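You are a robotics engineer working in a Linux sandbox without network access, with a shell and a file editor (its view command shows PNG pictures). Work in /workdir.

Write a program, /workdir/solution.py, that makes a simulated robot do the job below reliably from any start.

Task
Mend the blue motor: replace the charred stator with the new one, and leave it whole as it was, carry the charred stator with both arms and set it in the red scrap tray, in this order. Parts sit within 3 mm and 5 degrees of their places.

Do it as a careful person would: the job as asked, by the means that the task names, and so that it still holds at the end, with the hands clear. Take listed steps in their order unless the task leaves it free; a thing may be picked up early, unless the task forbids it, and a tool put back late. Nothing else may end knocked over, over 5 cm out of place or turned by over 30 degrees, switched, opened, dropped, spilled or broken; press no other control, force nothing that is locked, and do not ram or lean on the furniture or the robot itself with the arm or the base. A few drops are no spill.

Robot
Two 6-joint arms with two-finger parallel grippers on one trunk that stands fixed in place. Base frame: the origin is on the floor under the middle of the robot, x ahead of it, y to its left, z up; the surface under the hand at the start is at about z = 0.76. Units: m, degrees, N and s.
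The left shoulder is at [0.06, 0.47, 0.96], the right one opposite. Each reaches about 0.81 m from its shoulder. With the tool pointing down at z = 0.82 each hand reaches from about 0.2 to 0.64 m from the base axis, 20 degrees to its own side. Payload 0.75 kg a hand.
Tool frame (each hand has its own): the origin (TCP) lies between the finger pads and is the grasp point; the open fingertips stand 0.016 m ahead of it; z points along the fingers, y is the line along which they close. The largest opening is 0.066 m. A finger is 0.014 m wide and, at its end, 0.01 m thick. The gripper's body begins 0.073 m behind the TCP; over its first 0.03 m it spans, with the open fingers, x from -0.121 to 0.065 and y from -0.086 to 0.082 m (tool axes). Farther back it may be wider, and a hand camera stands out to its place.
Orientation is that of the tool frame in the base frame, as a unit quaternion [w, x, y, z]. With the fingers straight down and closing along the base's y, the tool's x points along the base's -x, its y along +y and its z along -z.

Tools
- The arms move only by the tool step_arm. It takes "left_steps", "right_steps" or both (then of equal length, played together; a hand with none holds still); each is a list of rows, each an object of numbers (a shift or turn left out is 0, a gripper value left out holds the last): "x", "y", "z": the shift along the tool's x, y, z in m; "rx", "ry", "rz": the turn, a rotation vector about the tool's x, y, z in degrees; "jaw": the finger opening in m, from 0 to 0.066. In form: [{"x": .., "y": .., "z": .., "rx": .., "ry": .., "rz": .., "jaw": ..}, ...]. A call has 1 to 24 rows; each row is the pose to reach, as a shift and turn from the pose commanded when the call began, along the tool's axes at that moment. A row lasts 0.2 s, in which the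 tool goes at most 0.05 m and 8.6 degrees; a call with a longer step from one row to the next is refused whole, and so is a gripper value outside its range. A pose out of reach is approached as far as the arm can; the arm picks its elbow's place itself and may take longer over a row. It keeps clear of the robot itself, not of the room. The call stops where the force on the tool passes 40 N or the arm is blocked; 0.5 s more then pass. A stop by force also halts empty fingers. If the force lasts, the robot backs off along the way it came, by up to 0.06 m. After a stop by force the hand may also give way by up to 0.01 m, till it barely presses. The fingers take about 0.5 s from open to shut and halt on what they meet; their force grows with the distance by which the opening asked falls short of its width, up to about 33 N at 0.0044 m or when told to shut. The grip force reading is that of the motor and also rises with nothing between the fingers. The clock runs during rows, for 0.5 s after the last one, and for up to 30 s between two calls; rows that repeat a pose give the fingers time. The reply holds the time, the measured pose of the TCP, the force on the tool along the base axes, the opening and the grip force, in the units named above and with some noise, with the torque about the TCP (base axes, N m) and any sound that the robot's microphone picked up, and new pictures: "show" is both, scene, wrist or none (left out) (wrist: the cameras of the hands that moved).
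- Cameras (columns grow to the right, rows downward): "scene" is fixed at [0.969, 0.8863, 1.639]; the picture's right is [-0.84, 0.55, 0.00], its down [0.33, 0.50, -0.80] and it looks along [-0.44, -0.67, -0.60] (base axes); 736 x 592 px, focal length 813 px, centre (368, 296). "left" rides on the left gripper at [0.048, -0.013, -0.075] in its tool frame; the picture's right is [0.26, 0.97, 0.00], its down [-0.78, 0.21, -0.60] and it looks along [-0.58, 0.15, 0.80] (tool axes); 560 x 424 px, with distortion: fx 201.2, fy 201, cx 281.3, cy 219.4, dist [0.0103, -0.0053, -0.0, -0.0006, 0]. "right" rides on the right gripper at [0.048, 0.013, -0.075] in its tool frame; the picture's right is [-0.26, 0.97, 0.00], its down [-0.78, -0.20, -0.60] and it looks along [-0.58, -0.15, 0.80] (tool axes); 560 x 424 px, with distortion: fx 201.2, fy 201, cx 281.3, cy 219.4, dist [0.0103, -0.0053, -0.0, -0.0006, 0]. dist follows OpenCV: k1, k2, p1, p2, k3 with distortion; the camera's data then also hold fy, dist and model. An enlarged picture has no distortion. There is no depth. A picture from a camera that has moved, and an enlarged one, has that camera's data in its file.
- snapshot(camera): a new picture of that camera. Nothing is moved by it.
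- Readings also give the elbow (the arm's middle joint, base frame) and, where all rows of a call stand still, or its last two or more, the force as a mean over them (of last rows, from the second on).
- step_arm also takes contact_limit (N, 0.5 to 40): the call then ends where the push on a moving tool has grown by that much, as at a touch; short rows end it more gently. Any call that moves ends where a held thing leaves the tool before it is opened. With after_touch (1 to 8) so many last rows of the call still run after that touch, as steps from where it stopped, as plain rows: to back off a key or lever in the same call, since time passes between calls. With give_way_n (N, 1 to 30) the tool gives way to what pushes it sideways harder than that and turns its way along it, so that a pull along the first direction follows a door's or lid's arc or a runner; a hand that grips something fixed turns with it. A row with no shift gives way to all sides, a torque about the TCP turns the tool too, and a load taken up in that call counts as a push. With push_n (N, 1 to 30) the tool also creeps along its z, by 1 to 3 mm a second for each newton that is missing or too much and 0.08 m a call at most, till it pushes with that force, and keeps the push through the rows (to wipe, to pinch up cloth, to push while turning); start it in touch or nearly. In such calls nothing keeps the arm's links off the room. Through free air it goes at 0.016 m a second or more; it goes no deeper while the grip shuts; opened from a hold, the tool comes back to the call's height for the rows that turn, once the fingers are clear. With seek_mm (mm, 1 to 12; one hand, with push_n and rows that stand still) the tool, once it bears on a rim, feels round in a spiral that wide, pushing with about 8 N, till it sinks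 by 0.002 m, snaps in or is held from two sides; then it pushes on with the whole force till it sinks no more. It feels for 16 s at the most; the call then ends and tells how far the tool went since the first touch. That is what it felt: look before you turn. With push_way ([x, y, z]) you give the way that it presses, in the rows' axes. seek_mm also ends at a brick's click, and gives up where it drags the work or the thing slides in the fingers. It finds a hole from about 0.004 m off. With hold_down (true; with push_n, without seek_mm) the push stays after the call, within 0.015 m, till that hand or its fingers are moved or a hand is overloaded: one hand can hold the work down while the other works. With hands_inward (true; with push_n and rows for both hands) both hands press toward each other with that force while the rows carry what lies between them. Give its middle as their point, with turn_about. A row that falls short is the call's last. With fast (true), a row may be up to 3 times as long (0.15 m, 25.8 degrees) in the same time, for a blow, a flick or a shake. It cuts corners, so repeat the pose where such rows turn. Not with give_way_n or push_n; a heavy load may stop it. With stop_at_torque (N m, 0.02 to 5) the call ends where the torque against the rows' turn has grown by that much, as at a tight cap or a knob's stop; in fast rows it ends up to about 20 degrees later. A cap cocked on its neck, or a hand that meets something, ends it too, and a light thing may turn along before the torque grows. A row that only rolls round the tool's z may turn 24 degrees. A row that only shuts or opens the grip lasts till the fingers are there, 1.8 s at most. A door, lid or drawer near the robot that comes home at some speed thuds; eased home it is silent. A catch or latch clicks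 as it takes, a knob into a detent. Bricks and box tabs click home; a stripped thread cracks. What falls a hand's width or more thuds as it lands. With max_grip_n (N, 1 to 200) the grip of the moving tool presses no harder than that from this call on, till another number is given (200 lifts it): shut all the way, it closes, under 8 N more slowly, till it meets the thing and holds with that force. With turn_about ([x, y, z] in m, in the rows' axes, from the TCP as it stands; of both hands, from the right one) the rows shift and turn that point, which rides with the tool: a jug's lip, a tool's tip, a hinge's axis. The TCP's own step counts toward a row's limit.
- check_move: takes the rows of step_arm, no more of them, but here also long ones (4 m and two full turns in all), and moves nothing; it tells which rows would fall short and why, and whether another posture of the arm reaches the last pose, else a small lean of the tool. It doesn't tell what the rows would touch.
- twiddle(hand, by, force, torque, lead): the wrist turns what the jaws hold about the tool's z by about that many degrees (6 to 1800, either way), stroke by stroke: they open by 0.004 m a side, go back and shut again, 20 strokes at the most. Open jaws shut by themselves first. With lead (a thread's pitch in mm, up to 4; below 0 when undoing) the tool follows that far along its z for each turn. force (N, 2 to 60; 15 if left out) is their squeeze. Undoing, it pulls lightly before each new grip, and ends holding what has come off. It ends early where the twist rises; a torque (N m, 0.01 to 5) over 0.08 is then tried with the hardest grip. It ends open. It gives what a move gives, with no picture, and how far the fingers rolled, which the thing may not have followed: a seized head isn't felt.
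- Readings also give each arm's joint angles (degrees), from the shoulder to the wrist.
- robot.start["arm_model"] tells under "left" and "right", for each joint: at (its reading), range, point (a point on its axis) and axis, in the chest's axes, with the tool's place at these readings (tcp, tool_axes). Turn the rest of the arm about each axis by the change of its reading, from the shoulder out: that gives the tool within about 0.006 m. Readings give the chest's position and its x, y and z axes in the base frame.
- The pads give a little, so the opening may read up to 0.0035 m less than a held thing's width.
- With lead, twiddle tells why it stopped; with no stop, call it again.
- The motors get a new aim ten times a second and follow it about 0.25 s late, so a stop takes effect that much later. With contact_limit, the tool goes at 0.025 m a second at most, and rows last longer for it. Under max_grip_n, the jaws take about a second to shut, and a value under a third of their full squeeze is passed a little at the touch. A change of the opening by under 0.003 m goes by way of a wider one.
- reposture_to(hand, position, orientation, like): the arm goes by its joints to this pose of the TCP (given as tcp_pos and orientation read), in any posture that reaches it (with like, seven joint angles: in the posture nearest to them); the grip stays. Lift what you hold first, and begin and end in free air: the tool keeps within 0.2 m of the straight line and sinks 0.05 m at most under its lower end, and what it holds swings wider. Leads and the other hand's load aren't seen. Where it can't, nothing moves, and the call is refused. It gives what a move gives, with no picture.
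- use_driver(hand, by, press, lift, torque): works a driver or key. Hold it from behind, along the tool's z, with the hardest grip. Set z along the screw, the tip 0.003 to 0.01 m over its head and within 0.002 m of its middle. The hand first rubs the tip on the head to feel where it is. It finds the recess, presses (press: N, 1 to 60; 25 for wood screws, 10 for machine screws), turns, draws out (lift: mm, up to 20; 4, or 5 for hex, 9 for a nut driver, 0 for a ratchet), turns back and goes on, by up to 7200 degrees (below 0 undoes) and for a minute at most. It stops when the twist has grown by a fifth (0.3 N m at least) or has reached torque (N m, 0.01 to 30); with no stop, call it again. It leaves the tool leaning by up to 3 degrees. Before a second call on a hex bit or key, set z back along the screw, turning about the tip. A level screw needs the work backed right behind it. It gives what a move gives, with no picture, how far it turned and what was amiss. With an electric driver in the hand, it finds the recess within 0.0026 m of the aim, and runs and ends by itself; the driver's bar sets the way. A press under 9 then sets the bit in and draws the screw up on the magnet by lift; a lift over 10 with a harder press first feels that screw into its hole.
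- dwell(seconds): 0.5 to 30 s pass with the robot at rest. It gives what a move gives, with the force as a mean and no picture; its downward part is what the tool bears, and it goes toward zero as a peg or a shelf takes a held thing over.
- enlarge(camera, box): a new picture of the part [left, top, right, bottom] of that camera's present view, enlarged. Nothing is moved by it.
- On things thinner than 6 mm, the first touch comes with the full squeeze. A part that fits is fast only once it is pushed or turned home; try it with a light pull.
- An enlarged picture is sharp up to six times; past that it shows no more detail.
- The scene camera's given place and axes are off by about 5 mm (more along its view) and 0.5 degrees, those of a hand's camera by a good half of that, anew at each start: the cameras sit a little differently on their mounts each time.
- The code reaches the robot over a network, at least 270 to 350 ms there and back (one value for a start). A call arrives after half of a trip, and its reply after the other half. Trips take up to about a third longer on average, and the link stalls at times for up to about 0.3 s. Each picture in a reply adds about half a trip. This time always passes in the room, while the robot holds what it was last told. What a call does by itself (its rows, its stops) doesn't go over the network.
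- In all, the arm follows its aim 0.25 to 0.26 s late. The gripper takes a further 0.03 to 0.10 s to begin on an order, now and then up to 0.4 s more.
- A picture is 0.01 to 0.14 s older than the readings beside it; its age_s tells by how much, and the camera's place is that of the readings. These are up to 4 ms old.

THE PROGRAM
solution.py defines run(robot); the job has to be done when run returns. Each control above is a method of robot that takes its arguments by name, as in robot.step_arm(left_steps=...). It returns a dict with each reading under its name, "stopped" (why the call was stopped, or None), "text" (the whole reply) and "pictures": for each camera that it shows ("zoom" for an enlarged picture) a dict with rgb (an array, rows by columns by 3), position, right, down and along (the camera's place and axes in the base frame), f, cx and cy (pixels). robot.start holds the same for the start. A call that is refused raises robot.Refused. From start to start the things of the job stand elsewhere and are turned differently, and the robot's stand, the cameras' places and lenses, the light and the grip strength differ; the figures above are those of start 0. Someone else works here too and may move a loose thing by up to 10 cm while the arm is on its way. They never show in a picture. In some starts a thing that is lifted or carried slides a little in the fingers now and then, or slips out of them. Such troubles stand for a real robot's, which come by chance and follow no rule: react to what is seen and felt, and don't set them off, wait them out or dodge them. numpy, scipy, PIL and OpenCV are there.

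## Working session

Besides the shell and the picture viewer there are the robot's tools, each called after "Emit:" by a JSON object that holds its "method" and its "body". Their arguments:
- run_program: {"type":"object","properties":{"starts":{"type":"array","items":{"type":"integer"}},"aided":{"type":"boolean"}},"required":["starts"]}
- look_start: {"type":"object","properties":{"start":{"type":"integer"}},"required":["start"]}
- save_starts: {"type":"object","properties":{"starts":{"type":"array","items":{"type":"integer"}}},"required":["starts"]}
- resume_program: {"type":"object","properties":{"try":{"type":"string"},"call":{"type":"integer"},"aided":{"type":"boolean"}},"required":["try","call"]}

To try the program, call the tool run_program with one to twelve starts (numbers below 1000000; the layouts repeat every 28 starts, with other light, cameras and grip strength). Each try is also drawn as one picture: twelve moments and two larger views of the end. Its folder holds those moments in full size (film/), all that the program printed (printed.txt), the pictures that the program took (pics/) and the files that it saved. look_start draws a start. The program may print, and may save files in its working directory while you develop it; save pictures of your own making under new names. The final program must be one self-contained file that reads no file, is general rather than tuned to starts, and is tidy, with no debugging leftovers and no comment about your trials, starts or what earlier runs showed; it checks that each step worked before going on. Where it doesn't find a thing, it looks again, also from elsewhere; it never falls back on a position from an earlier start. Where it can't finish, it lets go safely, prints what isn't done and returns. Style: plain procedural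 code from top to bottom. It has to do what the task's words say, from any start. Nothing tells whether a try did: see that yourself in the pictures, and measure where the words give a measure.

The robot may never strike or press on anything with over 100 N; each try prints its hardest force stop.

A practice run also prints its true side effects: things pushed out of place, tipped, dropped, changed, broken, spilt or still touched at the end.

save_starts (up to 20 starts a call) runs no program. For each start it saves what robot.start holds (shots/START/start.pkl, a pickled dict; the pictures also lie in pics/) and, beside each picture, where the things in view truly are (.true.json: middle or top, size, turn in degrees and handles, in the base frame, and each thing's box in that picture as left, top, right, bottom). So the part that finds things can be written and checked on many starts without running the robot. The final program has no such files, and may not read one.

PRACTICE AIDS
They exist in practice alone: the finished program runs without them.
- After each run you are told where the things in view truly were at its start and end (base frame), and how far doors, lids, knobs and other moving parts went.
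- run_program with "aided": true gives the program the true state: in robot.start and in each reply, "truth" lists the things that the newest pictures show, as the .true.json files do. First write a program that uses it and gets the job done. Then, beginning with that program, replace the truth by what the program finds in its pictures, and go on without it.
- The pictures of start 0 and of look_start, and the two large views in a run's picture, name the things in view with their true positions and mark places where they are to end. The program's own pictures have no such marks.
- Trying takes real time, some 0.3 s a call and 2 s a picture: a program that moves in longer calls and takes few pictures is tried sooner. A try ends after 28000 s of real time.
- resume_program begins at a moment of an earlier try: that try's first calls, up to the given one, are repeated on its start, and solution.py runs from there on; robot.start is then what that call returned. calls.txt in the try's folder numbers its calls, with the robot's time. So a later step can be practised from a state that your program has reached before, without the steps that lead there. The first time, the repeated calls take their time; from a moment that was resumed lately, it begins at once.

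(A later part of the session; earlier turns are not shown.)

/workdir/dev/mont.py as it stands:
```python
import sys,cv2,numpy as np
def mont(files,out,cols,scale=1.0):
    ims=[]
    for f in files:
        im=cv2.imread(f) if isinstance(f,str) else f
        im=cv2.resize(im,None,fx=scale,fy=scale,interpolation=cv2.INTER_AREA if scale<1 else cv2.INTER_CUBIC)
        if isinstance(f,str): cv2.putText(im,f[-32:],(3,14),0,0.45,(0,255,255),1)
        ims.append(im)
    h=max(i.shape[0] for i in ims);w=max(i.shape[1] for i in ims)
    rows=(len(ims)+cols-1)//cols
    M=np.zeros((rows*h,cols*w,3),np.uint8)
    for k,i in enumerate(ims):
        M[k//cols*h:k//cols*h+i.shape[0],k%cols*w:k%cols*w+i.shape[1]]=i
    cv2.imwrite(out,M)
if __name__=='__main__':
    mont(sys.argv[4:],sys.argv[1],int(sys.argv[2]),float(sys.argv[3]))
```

View /workdir/dev/m1.png

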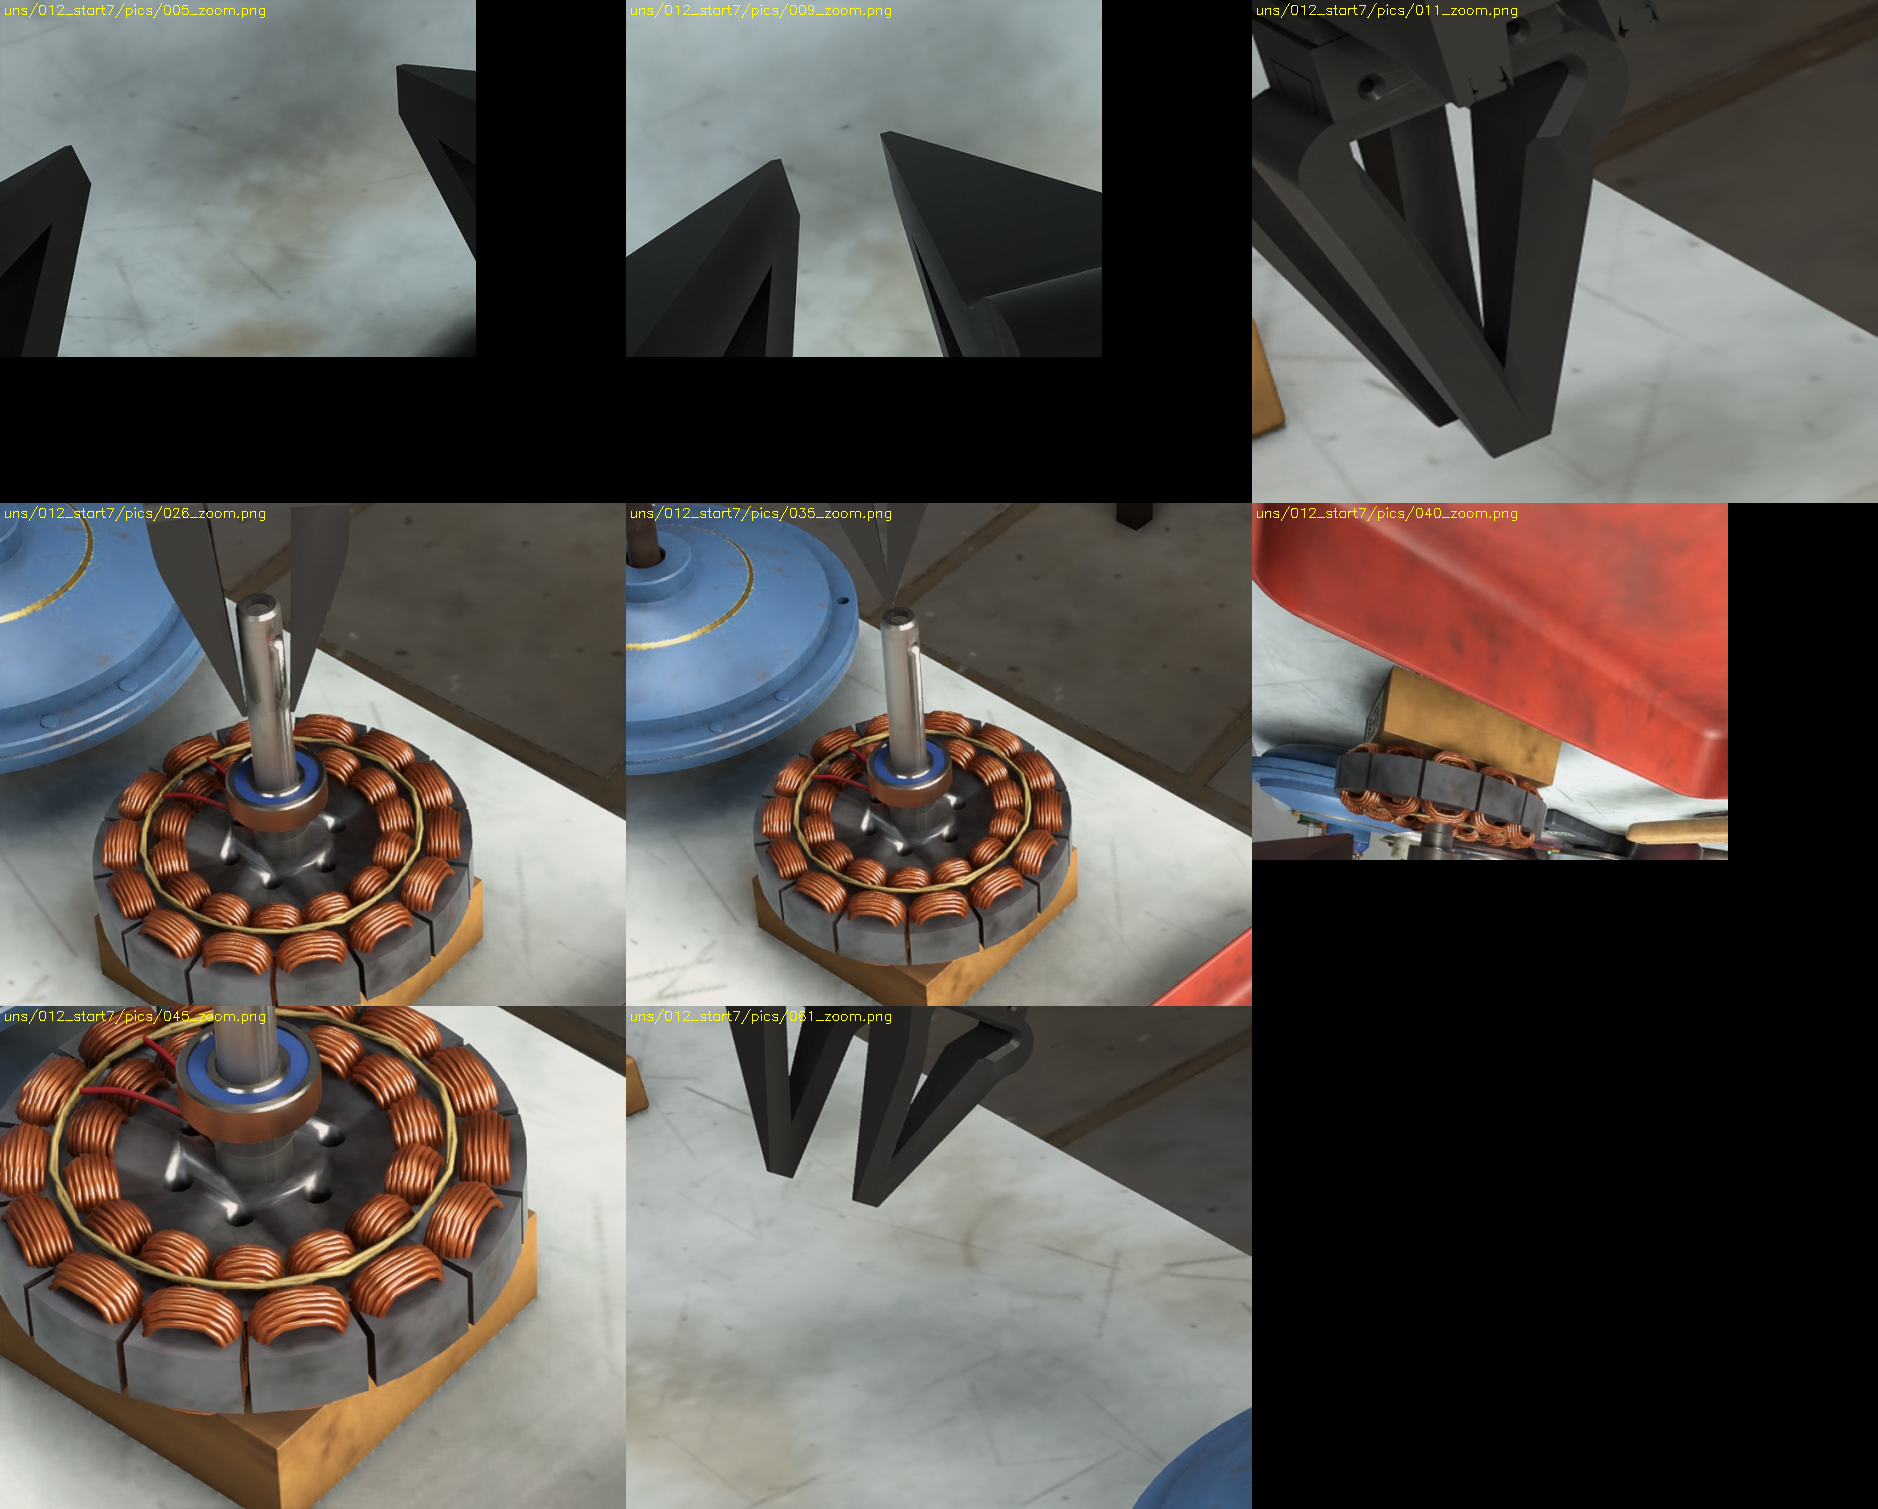

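```bash
cd /workdir; cat > dev/io_.py <<'E'
import json,cv2,numpy as np
def load(path):
    path=path.replace('.png','')
    c=json.load(open(path+'.json'))
    c={k:(np.array(v) if isinstance(v,list) else v) for k,v in c.items()}
    c['rgb']=cv2.imread(path+'.png')[...,::-1].copy()
    return c
E
cat > dev/f1.py <<'E'
from io_ import *
from scipy.optimize import least_squares
np.set_printoptions(precision=4,suppress=True)
d='runs/012_start7/pics/'
obs=[]
for n,o in(('005',0.066),('009',0.015)):
    c=load(d+n+'_zoom');print({k:v for k,v in c.items() if k!='rgb'})
    g=cv2.cvtColor(c['rgb'],cv2.COLOR_RGB2GRAY)
    m=(cv2.GaussianBlur(g,(0,0),0.7)<95).astype('uint8')
    cs,_=cv2.findContours(m,cv2.RETR_EXTERNAL,cv2.CHAIN_APPROX_NONE)
    for k in cs:
        if cv2.contourArea(k)>2000: print(cv2.approxPolyDP(k,1.2,True)[:,0].tolist())
E
cd dev; sed -i "s#runs/#../runs/#" f1.py; python3 f1.py; cat ../runs/012_start7/pics/003_right.json; grep -c . ../runs/012_start7/calls.txt; ls ../runs/012_start7
```

```text
{'position': array([ 0.4727, -0.5054,  0.9334]), 'right': array([0.2487, 0.9686, 0.0003]), 'down': array([ 0.7783, -0.1999,  0.5952]), 'along': array([ 0.5766, -0.1478, -0.8036]), 'f': 587.0, 'cx': 268.9, 'cy': 245.9, 'age_s': 0.022}
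[[559, 372], [550, 373], [533, 381], [525, 389], [516, 393], [496, 413], [491, 415], [489, 419], [559, 419]]
[[83, 171], [72, 174], [0, 214], [0, 419], [67, 419], [106, 221], [106, 214]]
[[467, 77], [466, 89], [469, 134], [559, 305], [559, 83], [479, 75]]
{'position': array([ 0.4736, -0.5058,  0.9335]), 'right': array([0.2529, 0.9675, 0.0011]), 'down': array([ 0.7751, -0.2033,  0.5982]), 'along': array([ 0.5791, -0.1505, -0.8013]), 'f': 797.7, 'cx': 245.4, 'cy': 334.2, 'age_s': 0.03}
[[181, 187], [169, 189], [0, 302], [0, 419], [195, 419], [204, 252]]
[[299, 157], [315, 229], [373, 419], [559, 419], [559, 227], [316, 155], [308, 154]]
50
calls.txt
film
film.png
pics
printed.txt
solution.pycat: ../runs/012_start7/pics/003_right.json: No such file or directory
```

```bash
cd /workdir/dev; cat > f2.py <<'E'
import pickle,numpy as np
from scipy.spatial.transform import Rotation as Rot
from scipy.optimize import least_squares
np.set_printoptions(precision=4,suppress=True)
for h in('left','right'):
    A=[];P=[]
    for s in range(40):
        r=pickle.load(open(f'../shots/{s}/start.pkl','rb'));q=r[h+'_orientation'];R=Rot.from_quat(q[1:]+q[:1]).as_matrix();c=r['pictures'][h]
        A.append(np.array([c['right'],c['down'],c['along']])@R);P.append(R.T@(c['position']-r[h+'_tcp_pos']))
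        if s<6 and h=='right':print(c['f'],c['fy'],c['cx'],c['cy'],c['dist'])
    print(h,np.mean(A,0),np.std(A,0).max(),np.mean(P,0),np.std(P,0))
A=np.mean(A,0);P=np.mean(P,0)
K=[(587,268.9,245.9,0.066),(797.7,245.4,334.2,0.015)]
obs=[[(83.3,170.5),(106.5,217.5),(466.5,76.5),(468.5,134.3)],[(181.3,186.5),(204.5,252),(298.5,156.5),(314.5,229)]]
ed=[[((67.5,419),(0,213.5),(72,173.5)),((558.5,305),(559,82.5),(479,74.5))],[((195.5,419),(0,301.5),(169,188.5)),((372.5,419),(559,226.5),(316,154.5))]]
def pr(p,t,k):
    d=A@(p-P-t);return np.array([k[1]+k[0]*d[0]/d[2],k[2]+k[0]*d[1]/d[2]])
def ld(a,b,p):
    n=np.array([-(b-a)[1],(b-a)[0]]);return (p-a)@n/np.linalg.norm(n)
def res(x):
    t=x[:3];w,g=x[3:5];r=[]
    for k,o,e in zip(K,obs,ed):
        for j,s in enumerate((-1,1)):
            y=s*(k[3]/2+g)
            r+=list(pr(np.array([w,y,0.016]),t,k)-o[2*j])+list(pr(np.array([-w,y,0.016]),t,k)-o[2*j+1])
            r.append(ld(pr(np.array([-w,y,0.016]),t,k),pr(np.array([x[5],y+s*x[6],-0.014]),t,k),np.array(e[j][0])))
            a=pr(np.array([w,y+s*x[7],0.016]),t,k);b=pr(np.array([x[8],y+s*x[9],-0.014]),t,k)
            r+=[ld(a,b,np.array(e[j][1])),ld(a,b,np.array(e[j][2]))]
    return r
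o=least_squares(res,[0,0,0,0.0055,0,-0.012,0,0.001,0.012,0.012]);print(o.x,o.fun.round(1))
E
python3 f2.py
```

```text
left [[ 0.2564  0.9666 -0.0001]
 [-0.7759  0.2057 -0.5963]
 [-0.5764  0.1529  0.8028]] 0.0012450337578266775 [ 0.0484 -0.0128 -0.0746] [0.001  0.0009 0.0001]
201.2 201.0 281.3 219.4 [ 0.0103 -0.0053 -0.     -0.0006  0.    ]
201.2 201.0 281.3 219.4 [ 0.0103 -0.0053 -0.     -0.0006  0.    ]
201.2 201.0 281.3 219.4 [ 0.0103 -0.0053 -0.     -0.0006  0.    ]
201.2 201.0 281.3 219.4 [ 0.0103 -0.0053 -0.     -0.0006  0.    ]
201.2 201.0 281.3 219.4 [ 0.0103 -0.0053 -0.     -0.0006  0.    ]
201.2 201.0 281.3 219.4 [ 0.0103 -0.0053 -0.     -0.0006  0.    ]
right [[-0.2563  0.9666  0.0004]
 [-0.7758 -0.2054 -0.5965]
 [-0.5766 -0.1532  0.8026]] 0.0015105194899930961 [ 0.0481  0.0128 -0.0747] [0.0004 0.0005 0.0002]
[-0.0022 -0.0011 -0.      0.0051 -0.     -0.0152  0.0027  0.0017  0.0114
  0.014 ] [-0.5  0.2  0.2 -0.5 -0.1  0.4  0.3 -1.9  0.6 -0.  -0.7  1.2  0.9 -0.1
 -0.8 -0.6 -0.7  1.7  1.8  0.2 -0.4 -0.5  0.6  0.6 -0.9  0.2 -0.  -0.3]
```

```bash
cd /workdir/dev; cat > g1.py <<'E'
from io_ import *
from scipy.optimize import minimize
from scipy.ndimage import map_coordinates, maximum_filter
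def proj(c,P):
    d=P-c['position'];w=d@c['along'];return np.stack([c['cx']+c['f']*(d@c['right'])/w,c['cy']+c['f']*(d@c['down'])/w],-1)
def tens(c,s):
    im=cv2.GaussianBlur(np.sqrt(c['rgb'].astype('f')),(0,0),0.8);gx=cv2.Sobel(im,-1,1,0)/8;gy=cv2.Sobel(im,-1,0,1)/8
    J=np.stack([(gx*gx).sum(2),(gx*gy).sum(2),(gy*gy).sum(2)],-1)
    return cv2.GaussianBlur(J,(0,0),s) if s else J
a=np.linspace(0,2*np.pi,180,endpoint=False)
def sc(c,J,o,r,z,half=None):
    P=o+np.stack([r*np.cos(a),r*np.sin(a),0*a+z],-1);u=proj(c,P);t=np.roll(u,-1,0)-np.roll(u,1,0);t/=np.linalg.norm(t,axis=1)[:,None];n=t[:,::-1]*[1,-1]
    j=cv2.remap(J,u[None,:,0].astype('f'),u[None,:,1].astype('f'),cv2.INTER_LINEAR)[0]
    e=j[:,0]*n[:,0]**2+2*j[:,1]*n[:,0]*n[:,1]+j[:,2]*n[:,1]**2;tr=j[:,0]+j[:,2]
    v=(2*e-tr)/(tr+0.3)
    ok=(u>1).all(1)&(u[:,0]<J.shape[1]-2)&(u[:,1]<J.shape[0]-2)
    return v[ok].mean() if ok.sum()>40 else 0
def study(path,o,refs,rr,zz):
    c=load('../runs/'+path);o=np.array(o);J=tens(c,1)
    best=max(((sum(sc(c,J,o+i*c['right']+j*c['down'],r,z) for r,z in refs),i,j) for i in np.arange(-.024,.024,.0005) for j in np.arange(-.024,.024,.0005)))
    o=o+best[1]*c['right']+best[2]*c['down'];J=tens(c,0)
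    f=lambda x:-sum(sc(c,J,o+x*1e-3,r,z) for r,z in refs)
    x=minimize(f,np.zeros(3),method='Nelder-Mead',options=dict(initial_simplex=np.r_[np.zeros((1,3)),np.eye(3)*.5])).x;o=o+x*1e-3
    print(path,np.round(best,4),x.round(2))
    R=np.arange(*rr,0.00025);Z=np.arange(*zz,0.00025)
    M=np.array([[sc(c,J,o,r,z) for z in Z] for r in R])
    pk=np.argwhere((M==maximum_filter(M,5))&(M>0.2))
    print([(round(R[i]*1e3,2).item(),round(Z[j]*1e3,2).item(),round(float(M[i,j]),2)) for i,j in sorted(pk.tolist(),key=lambda p:-M[p[0],p[1]])[:14]])
study('007_start10/pics/'+sorted(f for f in __import__('os').listdir('../runs/007_start10/pics') if 'zoom.png' in f)[0],[.551,-.234,.796],[(.098,.004)],(.007,.1),(-.01,.05))
study('003_start9/pics/002_zoom',[.534,-.256,.796],[(.022,.0435),(.0105,.044)],(.007,.1),(-.01,.05))
study('009_start10/pics/056_zoom',[.54,-.248,.76],[(.098,.036),(.07,.045)],(.01,.1),(.0,.05))
study('009_start10/pics/027_zoom',[.547,-.24,.76],[(.098,.036),(.07,.045)],(.005,.1),(.02,.08))
study('012_start7/pics/035_zoom',[.522,.026,.781],[(.0065,.145),(.016,.07)],(.003,.07),(.0,.15))
E
python3 g1.py
```

```text
007_start10/pics/012_zoom.png [ 0.4877 -0.0055  0.002 ] [-2.77 -1.92 -2.6 ]
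[(49.5, 25.5, 0.57), (10.0, 42.25, 0.57), (98.0, 4.0, 0.55), (47.5, 26.5, 0.55), (97.25, 5.0, 0.48), (84.5, 11.75, 0.47), (7.5, 40.0, 0.43), (20.75, 42.25, 0.36), (99.75, 1.5, 0.32), (97.0, -9.5, 0.32), (21.75, 41.25, 0.27), (7.0, 32.0, 0.26), (7.0, 31.0, 0.25), (27.75, 8.75, 0.25)]
003_start9/pics/002_zoom [ 0.9534 -0.002  -0.0045] [-0.02  0.17  0.11]
[(10.0, 44.0, 0.69), (48.0, 28.75, 0.68), (50.0, 27.0, 0.67), (99.25, 6.25, 0.57), (9.0, 43.25, 0.56), (98.25, 7.0, 0.55), (85.5, 13.75, 0.47), (7.75, 42.0, 0.44), (22.0, 32.75, 0.42), (22.0, 43.25, 0.42), (87.0, 15.25, 0.35), (7.25, 31.5, 0.32), (86.25, 6.25, 0.3), (21.0, 44.25, 0.3)]
009_start10/pics/056_zoom [ 0.9872 -0.0055  0.0035] [-6.89 -5.63 -7.08]
[(21.0, 12.0, 0.77), (16.25, 11.25, 0.7), (69.5, 43.75, 0.59), (81.5, 44.25, 0.58), (71.0, 45.5, 0.58), (97.75, 36.25, 0.54), (82.5, 42.5, 0.54), (18.0, 9.5, 0.51), (19.25, 10.5, 0.47), (98.75, 35.0, 0.46), (82.75, 36.0, 0.43), (74.5, 35.0, 0.42), (21.75, 6.75, 0.41), (24.5, 9.0, 0.41)]
009_start10/pics/027_zoom [ 1.3479 -0.0055  0.004 ] [-0.32  0.3  -0.01]
[(80.5, 44.5, 0.84), (70.25, 45.5, 0.84), (49.25, 48.0, 0.77), (48.25, 49.0, 0.71), (82.0, 43.25, 0.67), (47.25, 46.75, 0.65), (66.75, 42.75, 0.65), (79.5, 45.75, 0.65), (96.75, 36.5, 0.63), (81.75, 36.25, 0.61), (97.5, 35.25, 0.61), (56.25, 54.0, 0.57), (17.0, 73.0, 0.56), (54.0, 54.25, 0.55)]
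012_start7/pics/035_zoom [ 0.9122 -0.012   0.0035] [2.93 3.47 3.68]
[(49.0, 40.75, 0.77), (50.25, 42.5, 0.77), (48.75, 43.0, 0.76), (48.0, 42.0, 0.76), (6.0, 145.0, 0.69), (3.0, 143.0, 0.61), (14.5, 68.0, 0.57), (16.0, 66.0, 0.52), (54.25, 49.25, 0.52), (17.5, 67.75, 0.51), (53.75, 36.0, 0.5), (52.75, 45.0, 0.5), (54.5, 35.5, 0.49), (52.5, 37.25, 0.49)]
```

```bash
cd /workdir/dev; cat > p0_head.py <<'E'
"""Mend the blue fan motor and take the charred stator to the scrap tray with both arms."""
import cv2
import numpy as np
from scipy.spatial.transform import Rotation

UP = np.array([0.0, 0.0, 1.0])
BENCH = 0.76
E
cat > p1_vision.py <<'E'


# ---------------------------------------------------------------- geometry
# A pose is a pair (point, rotation matrix). A part's origin is the middle of its foot.

def unit(v):
    return v / (np.linalg.norm(v, axis=-1, keepdims=True) + 1e-12)


def spin(vector):
    return Rotation.from_rotvec(vector).as_matrix()


def about_z(degrees):
    return spin(UP * np.radians(degrees))


def swing(a, b):
    """The smallest rotation that takes the direction a to the direction b."""
    axis = np.cross(a, b)
    return spin(unit(axis) * np.arctan2(np.linalg.norm(axis), a @ b))


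def compose(a, b):
    return a[0] + a[1] @ b[0], a[1] @ b[1]


def inverse(a):
    return -a[1].T @ a[0], a[1].T


def angle_between(a, b):
    return np.degrees(np.arccos(np.clip(unit(a) @ unit(b), -1, 1)))


def wrap(degrees, period=360):
    return (degrees + period / 2) % period - period / 2


def heading(v):
    return np.degrees(np.arctan2(v[1], v[0]))


def flat(v):
    return np.array([v[0], v[1], 0.0])


def project(cam, points):
    d = points - cam["position"]
    depth = np.maximum(d @ cam["along"], 1e-3)
    x, y = d @ cam["right"] / depth, d @ cam["down"] / depth
    if "dist" in cam:
        k1, k2, p1, p2, _ = cam["dist"]
        r2 = np.minimum(x * x + y * y, 4.0)
        gain = 1 + k1 * r2 + k2 * r2 * r2
        x, y = (x * gain + 2 * p1 * x * y + p2 * (r2 + 2 * x * x),
                y * gain + p1 * (r2 + 2 * y * y) + 2 * p2 * x * y)
    return np.stack([cam["cx"] + cam["f"] * x, cam["cy"] + cam.get("fy", cam["f"]) * y], -1)


def sample(image, uv):
    """Bilinear values of an image at pixel places of any shape; zero outside it."""
    points = uv.reshape(-1, 2).astype(np.float32)
    count = len(points)
    padded = np.zeros((-(-max(count, 1) // 1024) * 1024, 2), np.float32)
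    padded[:count] = points
    values = cv2.remap(image, padded.reshape(-1, 1024, 2), None, cv2.INTER_LINEAR)
    return values.reshape((-1,) + image.shape[2:])[:count].reshape(uv.shape[:-1] + image.shape[2:])


# ---------------------------------------------------------------- the parts' shapes
# circles: (radius, height, weight); walls: (radius, bottom, top, weight);
# solid: cones (bottom, top, lower radius, upper radius) that hide what lies behind;
# paint: rings (radius, height, colour, weight) that show that colour (or, weighted below zero, don't).

COVER = dict(
    circles=[(0.0975, 0.005, 1), (0.098, 0.0005, 0.5), (0.0855, 0.0125, 0.7), (0.086, 0.005, 0.5),
             (0.049, 0.027, 1), (0.0215, 0.0435, 2), (0.022, 0.0325, 1), (0.010, 0.044, 3)],
    walls=[(0.022, 0.033, 0.043, 1)],
    solid=[(0, 0.005, 0.098, 0.098), (0.005, 0.0125, 0.086, 0.086), (0.0125, 0.027, 0.086, 0.049),
           (0.027, 0.0325, 0.049, 0.022), (0.0325, 0.044, 0.022, 0.022)],
    paint=[(0.092, 0.005, "blue", 1), (0.075, 0.017, "blue", 1), (0.058, 0.024, "blue", 1),
           (0.036, 0.030, "blue", 1), (0.112, 0.005, "blue", -1)])
SHAFT_IN_COVER = dict(circles=[(0.007, 0.1135, 3)], walls=[(0.0075, 0.046, 0.112, 1.5)],
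                      solid=[(0.044, 0.114, 0.0075, 0.0075)], paint=[])
MOTOR = {key: COVER[key] + SHAFT_IN_COVER[key] for key in COVER}
HOUSING = dict(
    circles=[(0.097, 0.036, 1), (0.098, 0.0325, 0.5), (0.0815, 0.0435, 1), (0.070, 0.045, 1)],
    walls=[],
    solid=[(0, 0.022, 0.03, 0.086), (0.022, 0.032, 0.086, 0.086), (0.032, 0.036, 0.098, 0.098),
           (0.036, 0.045, 0.082, 0.082)],
    paint=[(0.075, 0.045, "pink", 3), (0.090, 0.036, "pink", -1), (0.062, 0.045, "pink", -1)])
STATOR = dict(
    circles=[(0.0675, 0.037, 1), (0.0675, 0.019, 0.7), (0.049, 0.042, 0.5), (0.016, 0.068, 2),
             (0.016, 0.058, 1), (0.007, 0.1445, 3)],
    walls=[(0.0075, 0.072, 0.143, 2), (0.016, 0.059, 0.067, 1), (0.0675, 0.02, 0.036, 1)],
    solid=[(0, 0.019, 0.016, 0.016), (0.019, 0.037, 0.0675, 0.0675), (0.037, 0.042, 0.064, 0.061),
           (0.058, 0.068, 0.016, 0.016), (0.042, 0.145, 0.0075, 0.0075)],
    paint=[(0.057, 0.042, "copper", 1), (0.041, 0.041, "copper", 2), (0.026, 0.038, "copper", -1),
           (0.08, 0.037, "copper", -1)])


def circle(radius, height, count):
    a = np.linspace(0, 2 * np.pi, count, endpoint=False)
    return (np.stack([radius * np.cos(a), radius * np.sin(a), np.full(count, height)], 1),
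            np.stack([-np.sin(a), np.cos(a), np.zeros(count)], 1))


def hidden_by(shape, pose, points, eye):
    """Which of the points a part hides from the eye."""
    points, eye = (points - pose[0]) @ pose[1], (eye - pose[0]) @ pose[1]
    way = eye - points
    length = np.linalg.norm(way, axis=1, keepdims=True)
    steps = np.minimum(np.arange(0.002, 0.24, 0.002)[None], length)
    ray = points[:, None] + steps[..., None] * (way / length)[:, None]
    r, z = np.hypot(ray[..., 0], ray[..., 1]), ray[..., 2]
    inside = np.zeros(r.shape, bool)
    for z0, z1, r0, r1 in shape["solid"]:
        inside |= (z > z0) & (z < z1 - 0.0007) & (r < r0 + (r1 - r0) * (z - z0) / (z1 - z0) - 0.0007)
    for half_x, half_y, z0, z1 in shape.get("blocks", []):
        inside |= ((abs(ray[..., 0]) < half_x - 0.001) & (abs(ray[..., 1]) < half_y - 0.001)
                   & (z > z0) & (z < z1 - 0.001))
    return inside.any(1)


def visible(view, shape, pose, local, others):
    world = pose[0] + local @ pose[1].T
    eye = view["position"]
    seen = (sample(view["clear"], project(view, world)) > 0.99) & ((world - eye) @ view["along"] > 0.015)
    for other_shape, other_pose in [(shape, pose)] + list(others):
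        seen &= ~hidden_by(other_shape, other_pose, world, eye)
    return seen


def outline(view, shape, pose, others=()):
    """Points, tangents and weights of the part's edges that this view shows."""
    eye = (view["position"] - pose[0]) @ pose[1]
    pieces = []
    for radius, height, weight in shape["circles"]:
        pieces.append(circle(radius, height, int(14 + radius * 750)) + (weight,))
    lines = list(shape.get("lines", []))
    for radius, z0, z1, weight in shape["walls"]:
        distance = np.hypot(eye[0], eye[1])
        if distance > radius * 1.5:
            for side in (-1, 1):
                a = np.arctan2(eye[1], eye[0]) + side * np.arccos(radius / distance)
                x, y = radius * np.cos(a), radius * np.sin(a)
                lines.append(((x, y, z0), (x, y, z1), weight))
    for a, b, weight in lines:
        a, b = np.array(a), np.array(b)
        count = int(3 + np.linalg.norm(b - a) / 0.005)
        pieces.append((np.linspace(a, b, count), np.tile(unit(b - a), (count, 1)), weight))
    points, tangents = (np.concatenate([piece[k] for piece in pieces]) for k in (0, 1))
    weights = np.concatenate([np.full(len(piece[0]), float(piece[2])) for piece in pieces])
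    seen = visible(view, shape, pose, points, others)
    return points[seen], tangents[seen], weights[seen]


def paint_points(view, shape, pose, others=()):
    """Points of the part that this view shows, with each one's colour index and weight."""
    rings = [(circle(radius, height, 36)[0], colour, weight) for radius, height, colour, weight in shape["paint"]]
    rings += shape.get("patches", [])
    points = np.concatenate([ring[0] for ring in rings])
    colours = np.concatenate([np.full(len(ring[0]), list(COLOURS).index(ring[1])) for ring in rings])
    weights = np.concatenate([np.full(len(ring[0]), float(ring[2])) for ring in rings])
    seen = visible(view, shape, pose, points + UP * 0.002, others)
    return points[seen], colours[seen], weights[seen]


# ---------------------------------------------------------------- pictures
# Colours: (hue in degrees, hue spread, least and greatest saturation).

COLOURS = dict(blue=(213, 16, 0.25, 1.0), pink=(352, 20, 0.14, 0.58), copper=(20, 12, 0.42, 1.0),
               red=(4, 11, 0.50, 1.0), wood=(33, 9, 0.42, 1.0))


def prepare(picture):
    """A picture with the maps that the fitting needs."""
    view = dict(picture)
    rgb = picture["rgb"].astype(np.float32) / 255
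    view["tone"] = cv2.GaussianBlur(np.sqrt(rgb + 0.01), (0, 0), 0.7)
    dx, dy = cv2.Sobel(view["tone"], -1, 1, 0) / 8, cv2.Sobel(view["tone"], -1, 0, 1) / 8
    xx, yy, xy = (dx * dx).sum(2), (dy * dy).sum(2), (dx * dy).sum(2)
    strength = cv2.GaussianBlur(xx + yy, (0, 0), 1.5) + 0.012 ** 2
    view["edges"] = {0: np.dstack([xx - yy, 2 * xy]) / strength[..., None]}
    smooth = cv2.GaussianBlur(rgb, (0, 0), 1.0)
    hue, saturation, value = cv2.split(cv2.cvtColor(smooth, cv2.COLOR_RGB2HSV))
    maps = []
    for middle, spread, low, high in COLOURS.values():
        maps.append(np.clip(2 - abs(wrap(hue - middle)) / spread * 1.3, 0, 1)
                    * np.clip((saturation - low) / 0.1 + 0.5, 0, 1)
                    * np.clip((high - saturation) / 0.1 + 0.5 + (high == 1), 0, 1)
                    * np.clip(value / 0.1 - 0.5, 0, 1))
    view["colours"] = np.stack(maps).astype(np.float32)
    view["clear"] = np.zeros(rgb.shape[:2], np.float32)
    view["clear"][2:-2, 2:-2] = 1
    return view


def edge_map(view, blur):
    if blur not in view["edges"]:
        view["edges"][blur] = cv2.GaussianBlur(view["edges"][0], (0, 0), blur) * np.sqrt(blur)
    return view["edges"][blur]


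def nudge(pose, steps, pivot):
    """Poses shifted by steps[..., :3] and turned by steps[..., 3:] about a point of the part's axis."""
    turn = spin(steps[..., 3:]) @ pose[1]
    return pose[0] + pose[1][:, 2] * pivot + steps[..., :3] - turn[..., 2] * pivot, turn


def placed(poses, local):
    return poses[0][..., None, :] + local @ np.swapaxes(poses[1], -1, -2)


def edge_score(view, poses, edges, blur):
    points, tangents, weights = edges
    uv = project(view, placed(poses, points))
    t = unit(project(view, placed(poses, points + tangents * 1e-4)) - uv)
    e = sample(edge_map(view, blur), uv)
    along = e[..., 0] * (t[..., 1] ** 2 - t[..., 0] ** 2) - e[..., 1] * 2 * t[..., 0] * t[..., 1]
    return along @ weights / max(weights.sum(), 30)


def paint_score(view, poses, paint):
    points, colours, weights = paint
    uv = project(view, placed(poses, points))
    total = np.zeros(uv.shape[:-2])
    for colour in np.unique(colours):
        pick = colours == colour
        total += sample(view["colours"][colour], uv[..., pick, :]) @ weights[pick]
    return total / max(weights[weights > 0].sum(), 20)


def search(view, shape, pose, spread, others=(), rounds=9):
    """The pose near a guess that suits the picture best; spread: its doubt in m and rad, by axis."""
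    random = np.random.default_rng(0)
    spread = np.array(spread, float)
    pixels_per_m = view["f"] / np.linalg.norm(pose[0] + UP * 0.04 - view["position"])
    middle, cover = np.zeros(6), np.diag(spread ** 2)
    for k in range(rounds):
        here = nudge(pose, middle, 0.04)
        if k % 3 == 0:
            edges, paint = outline(view, shape, here, others), paint_points(view, shape, here, others)
        steps = middle + random.standard_normal((600 if k < 2 else 250, 6)) @ np.linalg.cholesky(
            cover + np.eye(6) * 1e-12).T
        steps[0] = middle
        doubt = np.sqrt(np.trace(cover[:3, :3]) / 3) * pixels_per_m
        blur = int(np.clip(2 ** np.round(np.log2(doubt * 0.35 + 0.01)), 1, 8))
        poses = nudge(pose, steps, 0.04)
        score = (edge_score(view, poses, edges, blur) + paint_score(view, poses, paint)
                 - 0.008 * ((steps / (spread + 1e-9)) ** 2).sum(1))
        best = steps[np.argsort(-score)[:24]]
        middle = best[:12].mean(0)
        cover = 0.75 * (best - middle).T @ (best - middle) / len(best) + 0.2 * cover
    return nudge(pose, middle, 0.04)


def edge_offsets(view, uv, normals, reach):
    """How far along its normal each point's edge lies, in pixels, and how clear it is."""
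    t = np.arange(-reach - 1.0, reach + 1.01, 0.5)
    line = uv[:, None] + t[None, :, None] * normals[:, None]
    side = normals[:, None, ::-1] * [1, -1]
    tone = sum(sample(view["tone"], line + k * side) for k in (-1.5, 0, 1.5)) / 3
    slope = np.linalg.norm(tone[:, 2:] - tone[:, :-2], axis=-1)
    before, at, after = slope[:, :-2], slope[:, 1:-1], slope[:, 2:]
    t = t[2:-2]
    merit = np.where((at >= before) & (at > after), np.sqrt(at) * np.exp(-(t / reach) ** 2), 0)
    rows, k = np.arange(len(uv)), merit.argmax(1)
    before, at, after = before[rows, k], at[rows, k], after[rows, k]
    offset = t[k] + 0.25 * np.clip((after - before) / (2 * at - before - after + 1e-9), -1, 1)
    return offset, np.where(merit[rows, k] > 0, np.clip(at / 0.02 - 0.3, 0, 1), 0)


def snap_to_edges(view, shape, pose, spread, others=()):
    """Least-squares fit of a part's edges; gives the pose and the share of them that was found."""
    start, total, share = pose, np.zeros(6), 0.0
    prior = np.diag(1 / (np.array(spread) ** 2 + 1e-12))
    scale = np.clip(view["f"] / np.linalg.norm(pose[0] + UP * 0.04 - view["position"]) / 1800, 1, 2)
    probes = np.eye(6) * 1e-5
    for k, reach in enumerate((4, 3, 3, 2, 2, 2)):
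        if k % 3 == 0:
            points, tangents, weights = outline(view, shape, pose, others)
        if len(points) < 12:
            return pose, 0.0
        uv = project(view, placed(pose, points))
        normals = unit(project(view, placed(pose, points + tangents * 1e-4)) - uv)[:, ::-1] * [1, -1]
        offset, clear = edge_offsets(view, uv, normals, np.round(reach * scale))
        slopes = ((project(view, placed(nudge(start, total + probes, 0.04), points)) - uv) * normals).sum(-1).T / 1e-5
        step = np.zeros(6)
        for _ in range(4):
            miss = (offset - slopes @ step) / scale
            w = weights * clear / (1 + (miss / (0.3 * reach)) ** 2) / (3 * scale) ** 2
            step = np.linalg.solve(slopes.T * w @ slopes + prior, slopes.T * w @ offset - prior @ total)
        total += step
        pose = nudge(start, total, 0.04)
        share = (weights * clear) @ (abs(miss) < 1.0) / max(weights.sum(), 40)
    return pose, share


def fit(view, shape, guess, spread, others=()):
    """A part's pose in a picture, with the share of its edges and of its paint that bear it out."""
    pose, share = snap_to_edges(view, shape, search(view, shape, guess, spread, others), spread, others)
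    return pose, share, float(paint_score(view, pose, paint_points(view, shape, pose, others)))
E
cat > vt.py <<'E'
import sys,time;sys.path.insert(0,'/workdir/dev')
from io_ import *
from mont import mont
import glob
for f in sorted(glob.glob('/workdir/dev/p[0-9]_*.py')): exec(compile(open(f).read(),f,'exec'))
np.set_printoptions(precision=4,suppress=True,linewidth=200)
def draw(view,items,scale=1.5,crop=None):
    im=cv2.resize(view['rgb'][...,::-1],None,fx=scale,fy=scale,interpolation=cv2.INTER_CUBIC)
    if 'clear' in view: 
        m=cv2.resize(view['clear'],(im.shape[1],im.shape[0]))<0.5;im[m]=(im[m]*0.6+np.array([40,0,40])).astype('uint8')
    for k,(shape,pose) in enumerate(items):
        pts=outline(view,shape,pose,[i for i in items if i[1] is not pose])[0]
        for u in (project(view,placed(pose,pts))+0.5)*scale-0.5: cv2.circle(im,tuple(int(round(x*8)) for x in u),9,[(0,255,0),(0,255,255),(255,0,255),(255,255,0)][k%4],-1,cv2.LINE_AA,3)
    return im
E
cat > t1.py <<'E'
from vt import *
I=np.eye(3);R='../runs/'
cases=[('004_start9/pics/003_right',MOTOR,[.534,-.256,.796]),('004_start9/pics/008_right',MOTOR,[.534,-.256,.796]),
('007_start10/pics/012_zoom',MOTOR,[.551,-.234,.796]),('009_start10/pics/027_zoom',HOUSING,[.547,-.24,.76]),('009_start10/pics/027_zoom',STATOR,[.547,-.24,.765]),('012_start7/pics/035_zoom',STATOR,[.522,.026,.781])]
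print(sorted(glob.glob(R+'009_start10/pics/*right.png')),sorted(glob.glob(R+'012_start7/pics/*right.png')))
ims=[]
for p,sh,o in cases:
    t=time.time();v=prepare(load(R+p));hand='right' in p
    pose,a,b=fit(v,sh,(np.array(o),I),[.01,.01,.01,.06,.06,0] if hand else [.01,.01,.005,.01,.01,0])
    print(p,pose[0]-o,pose[1][:,2],a,b,time.time()-t);ims.append(draw(v,[(sh,pose)],1.15 if hand else .88))
mont(ims,'m1.png',3)
E
python3 t1.py
```

```text
['../runs/009_start10/pics/023_right.png', '../runs/009_start10/pics/032_right.png', '../runs/009_start10/pics/037_right.png', '../runs/009_start10/pics/041_right.png', '../runs/009_start10/pics/043_right.png', '../runs/009_start10/pics/055_right.png', '../runs/009_start10/pics/061_right.png', '../runs/009_start10/pics/069_right.png', '../runs/009_start10/pics/071_right.png', '../runs/009_start10/pics/074_right.png'] ['../runs/012_start7/pics/000_right.png', '../runs/012_start7/pics/004_right.png', '../runs/012_start7/pics/008_right.png', '../runs/012_start7/pics/019_right.png', '../runs/012_start7/pics/023_right.png', '../runs/012_start7/pics/025_right.png', '../runs/012_start7/pics/034_right.png', '../runs/012_start7/pics/050_right.png', '../runs/012_start7/pics/059_right.png']
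004_start9/pics/003_right [0.0046 0.0049 0.0015] [ 0.0605 -0.0575  0.9965] 0.5425900344625791 0.9042580681283483 0.4651496410369873
004_start9/pics/008_right [0.006  0.0028 0.0001] [ 0.0626 -0.0375  0.9973] 0.3000431808495614 0.8480388816758877 0.41052818298339844
007_start10/pics/012_zoom [0.0109 0.0026 0.0015] [0.0101 0.004  0.9999] 0.4014680493324475 0.8849152083866871 0.6112334728240967
009_start10/pics/027_zoom [0.0051 0.0031 0.0034] [ 0.0084 -0.0039  1.    ] 0.3100506122708321 0.5475459751690289 0.5772809982299805
009_start10/pics/027_zoom [0.0043 0.0029 0.0027] [0.0102 0.0002 0.9999] 0.4031751045687182 0.5619620493608383 0.5506627559661865
012_start7/pics/035_zoom [0.0054 0.0048 0.0028] [0.0034 0.0004 1.    ] 0.43071803632757166 0.3493516706660682 0.5085599422454834
```

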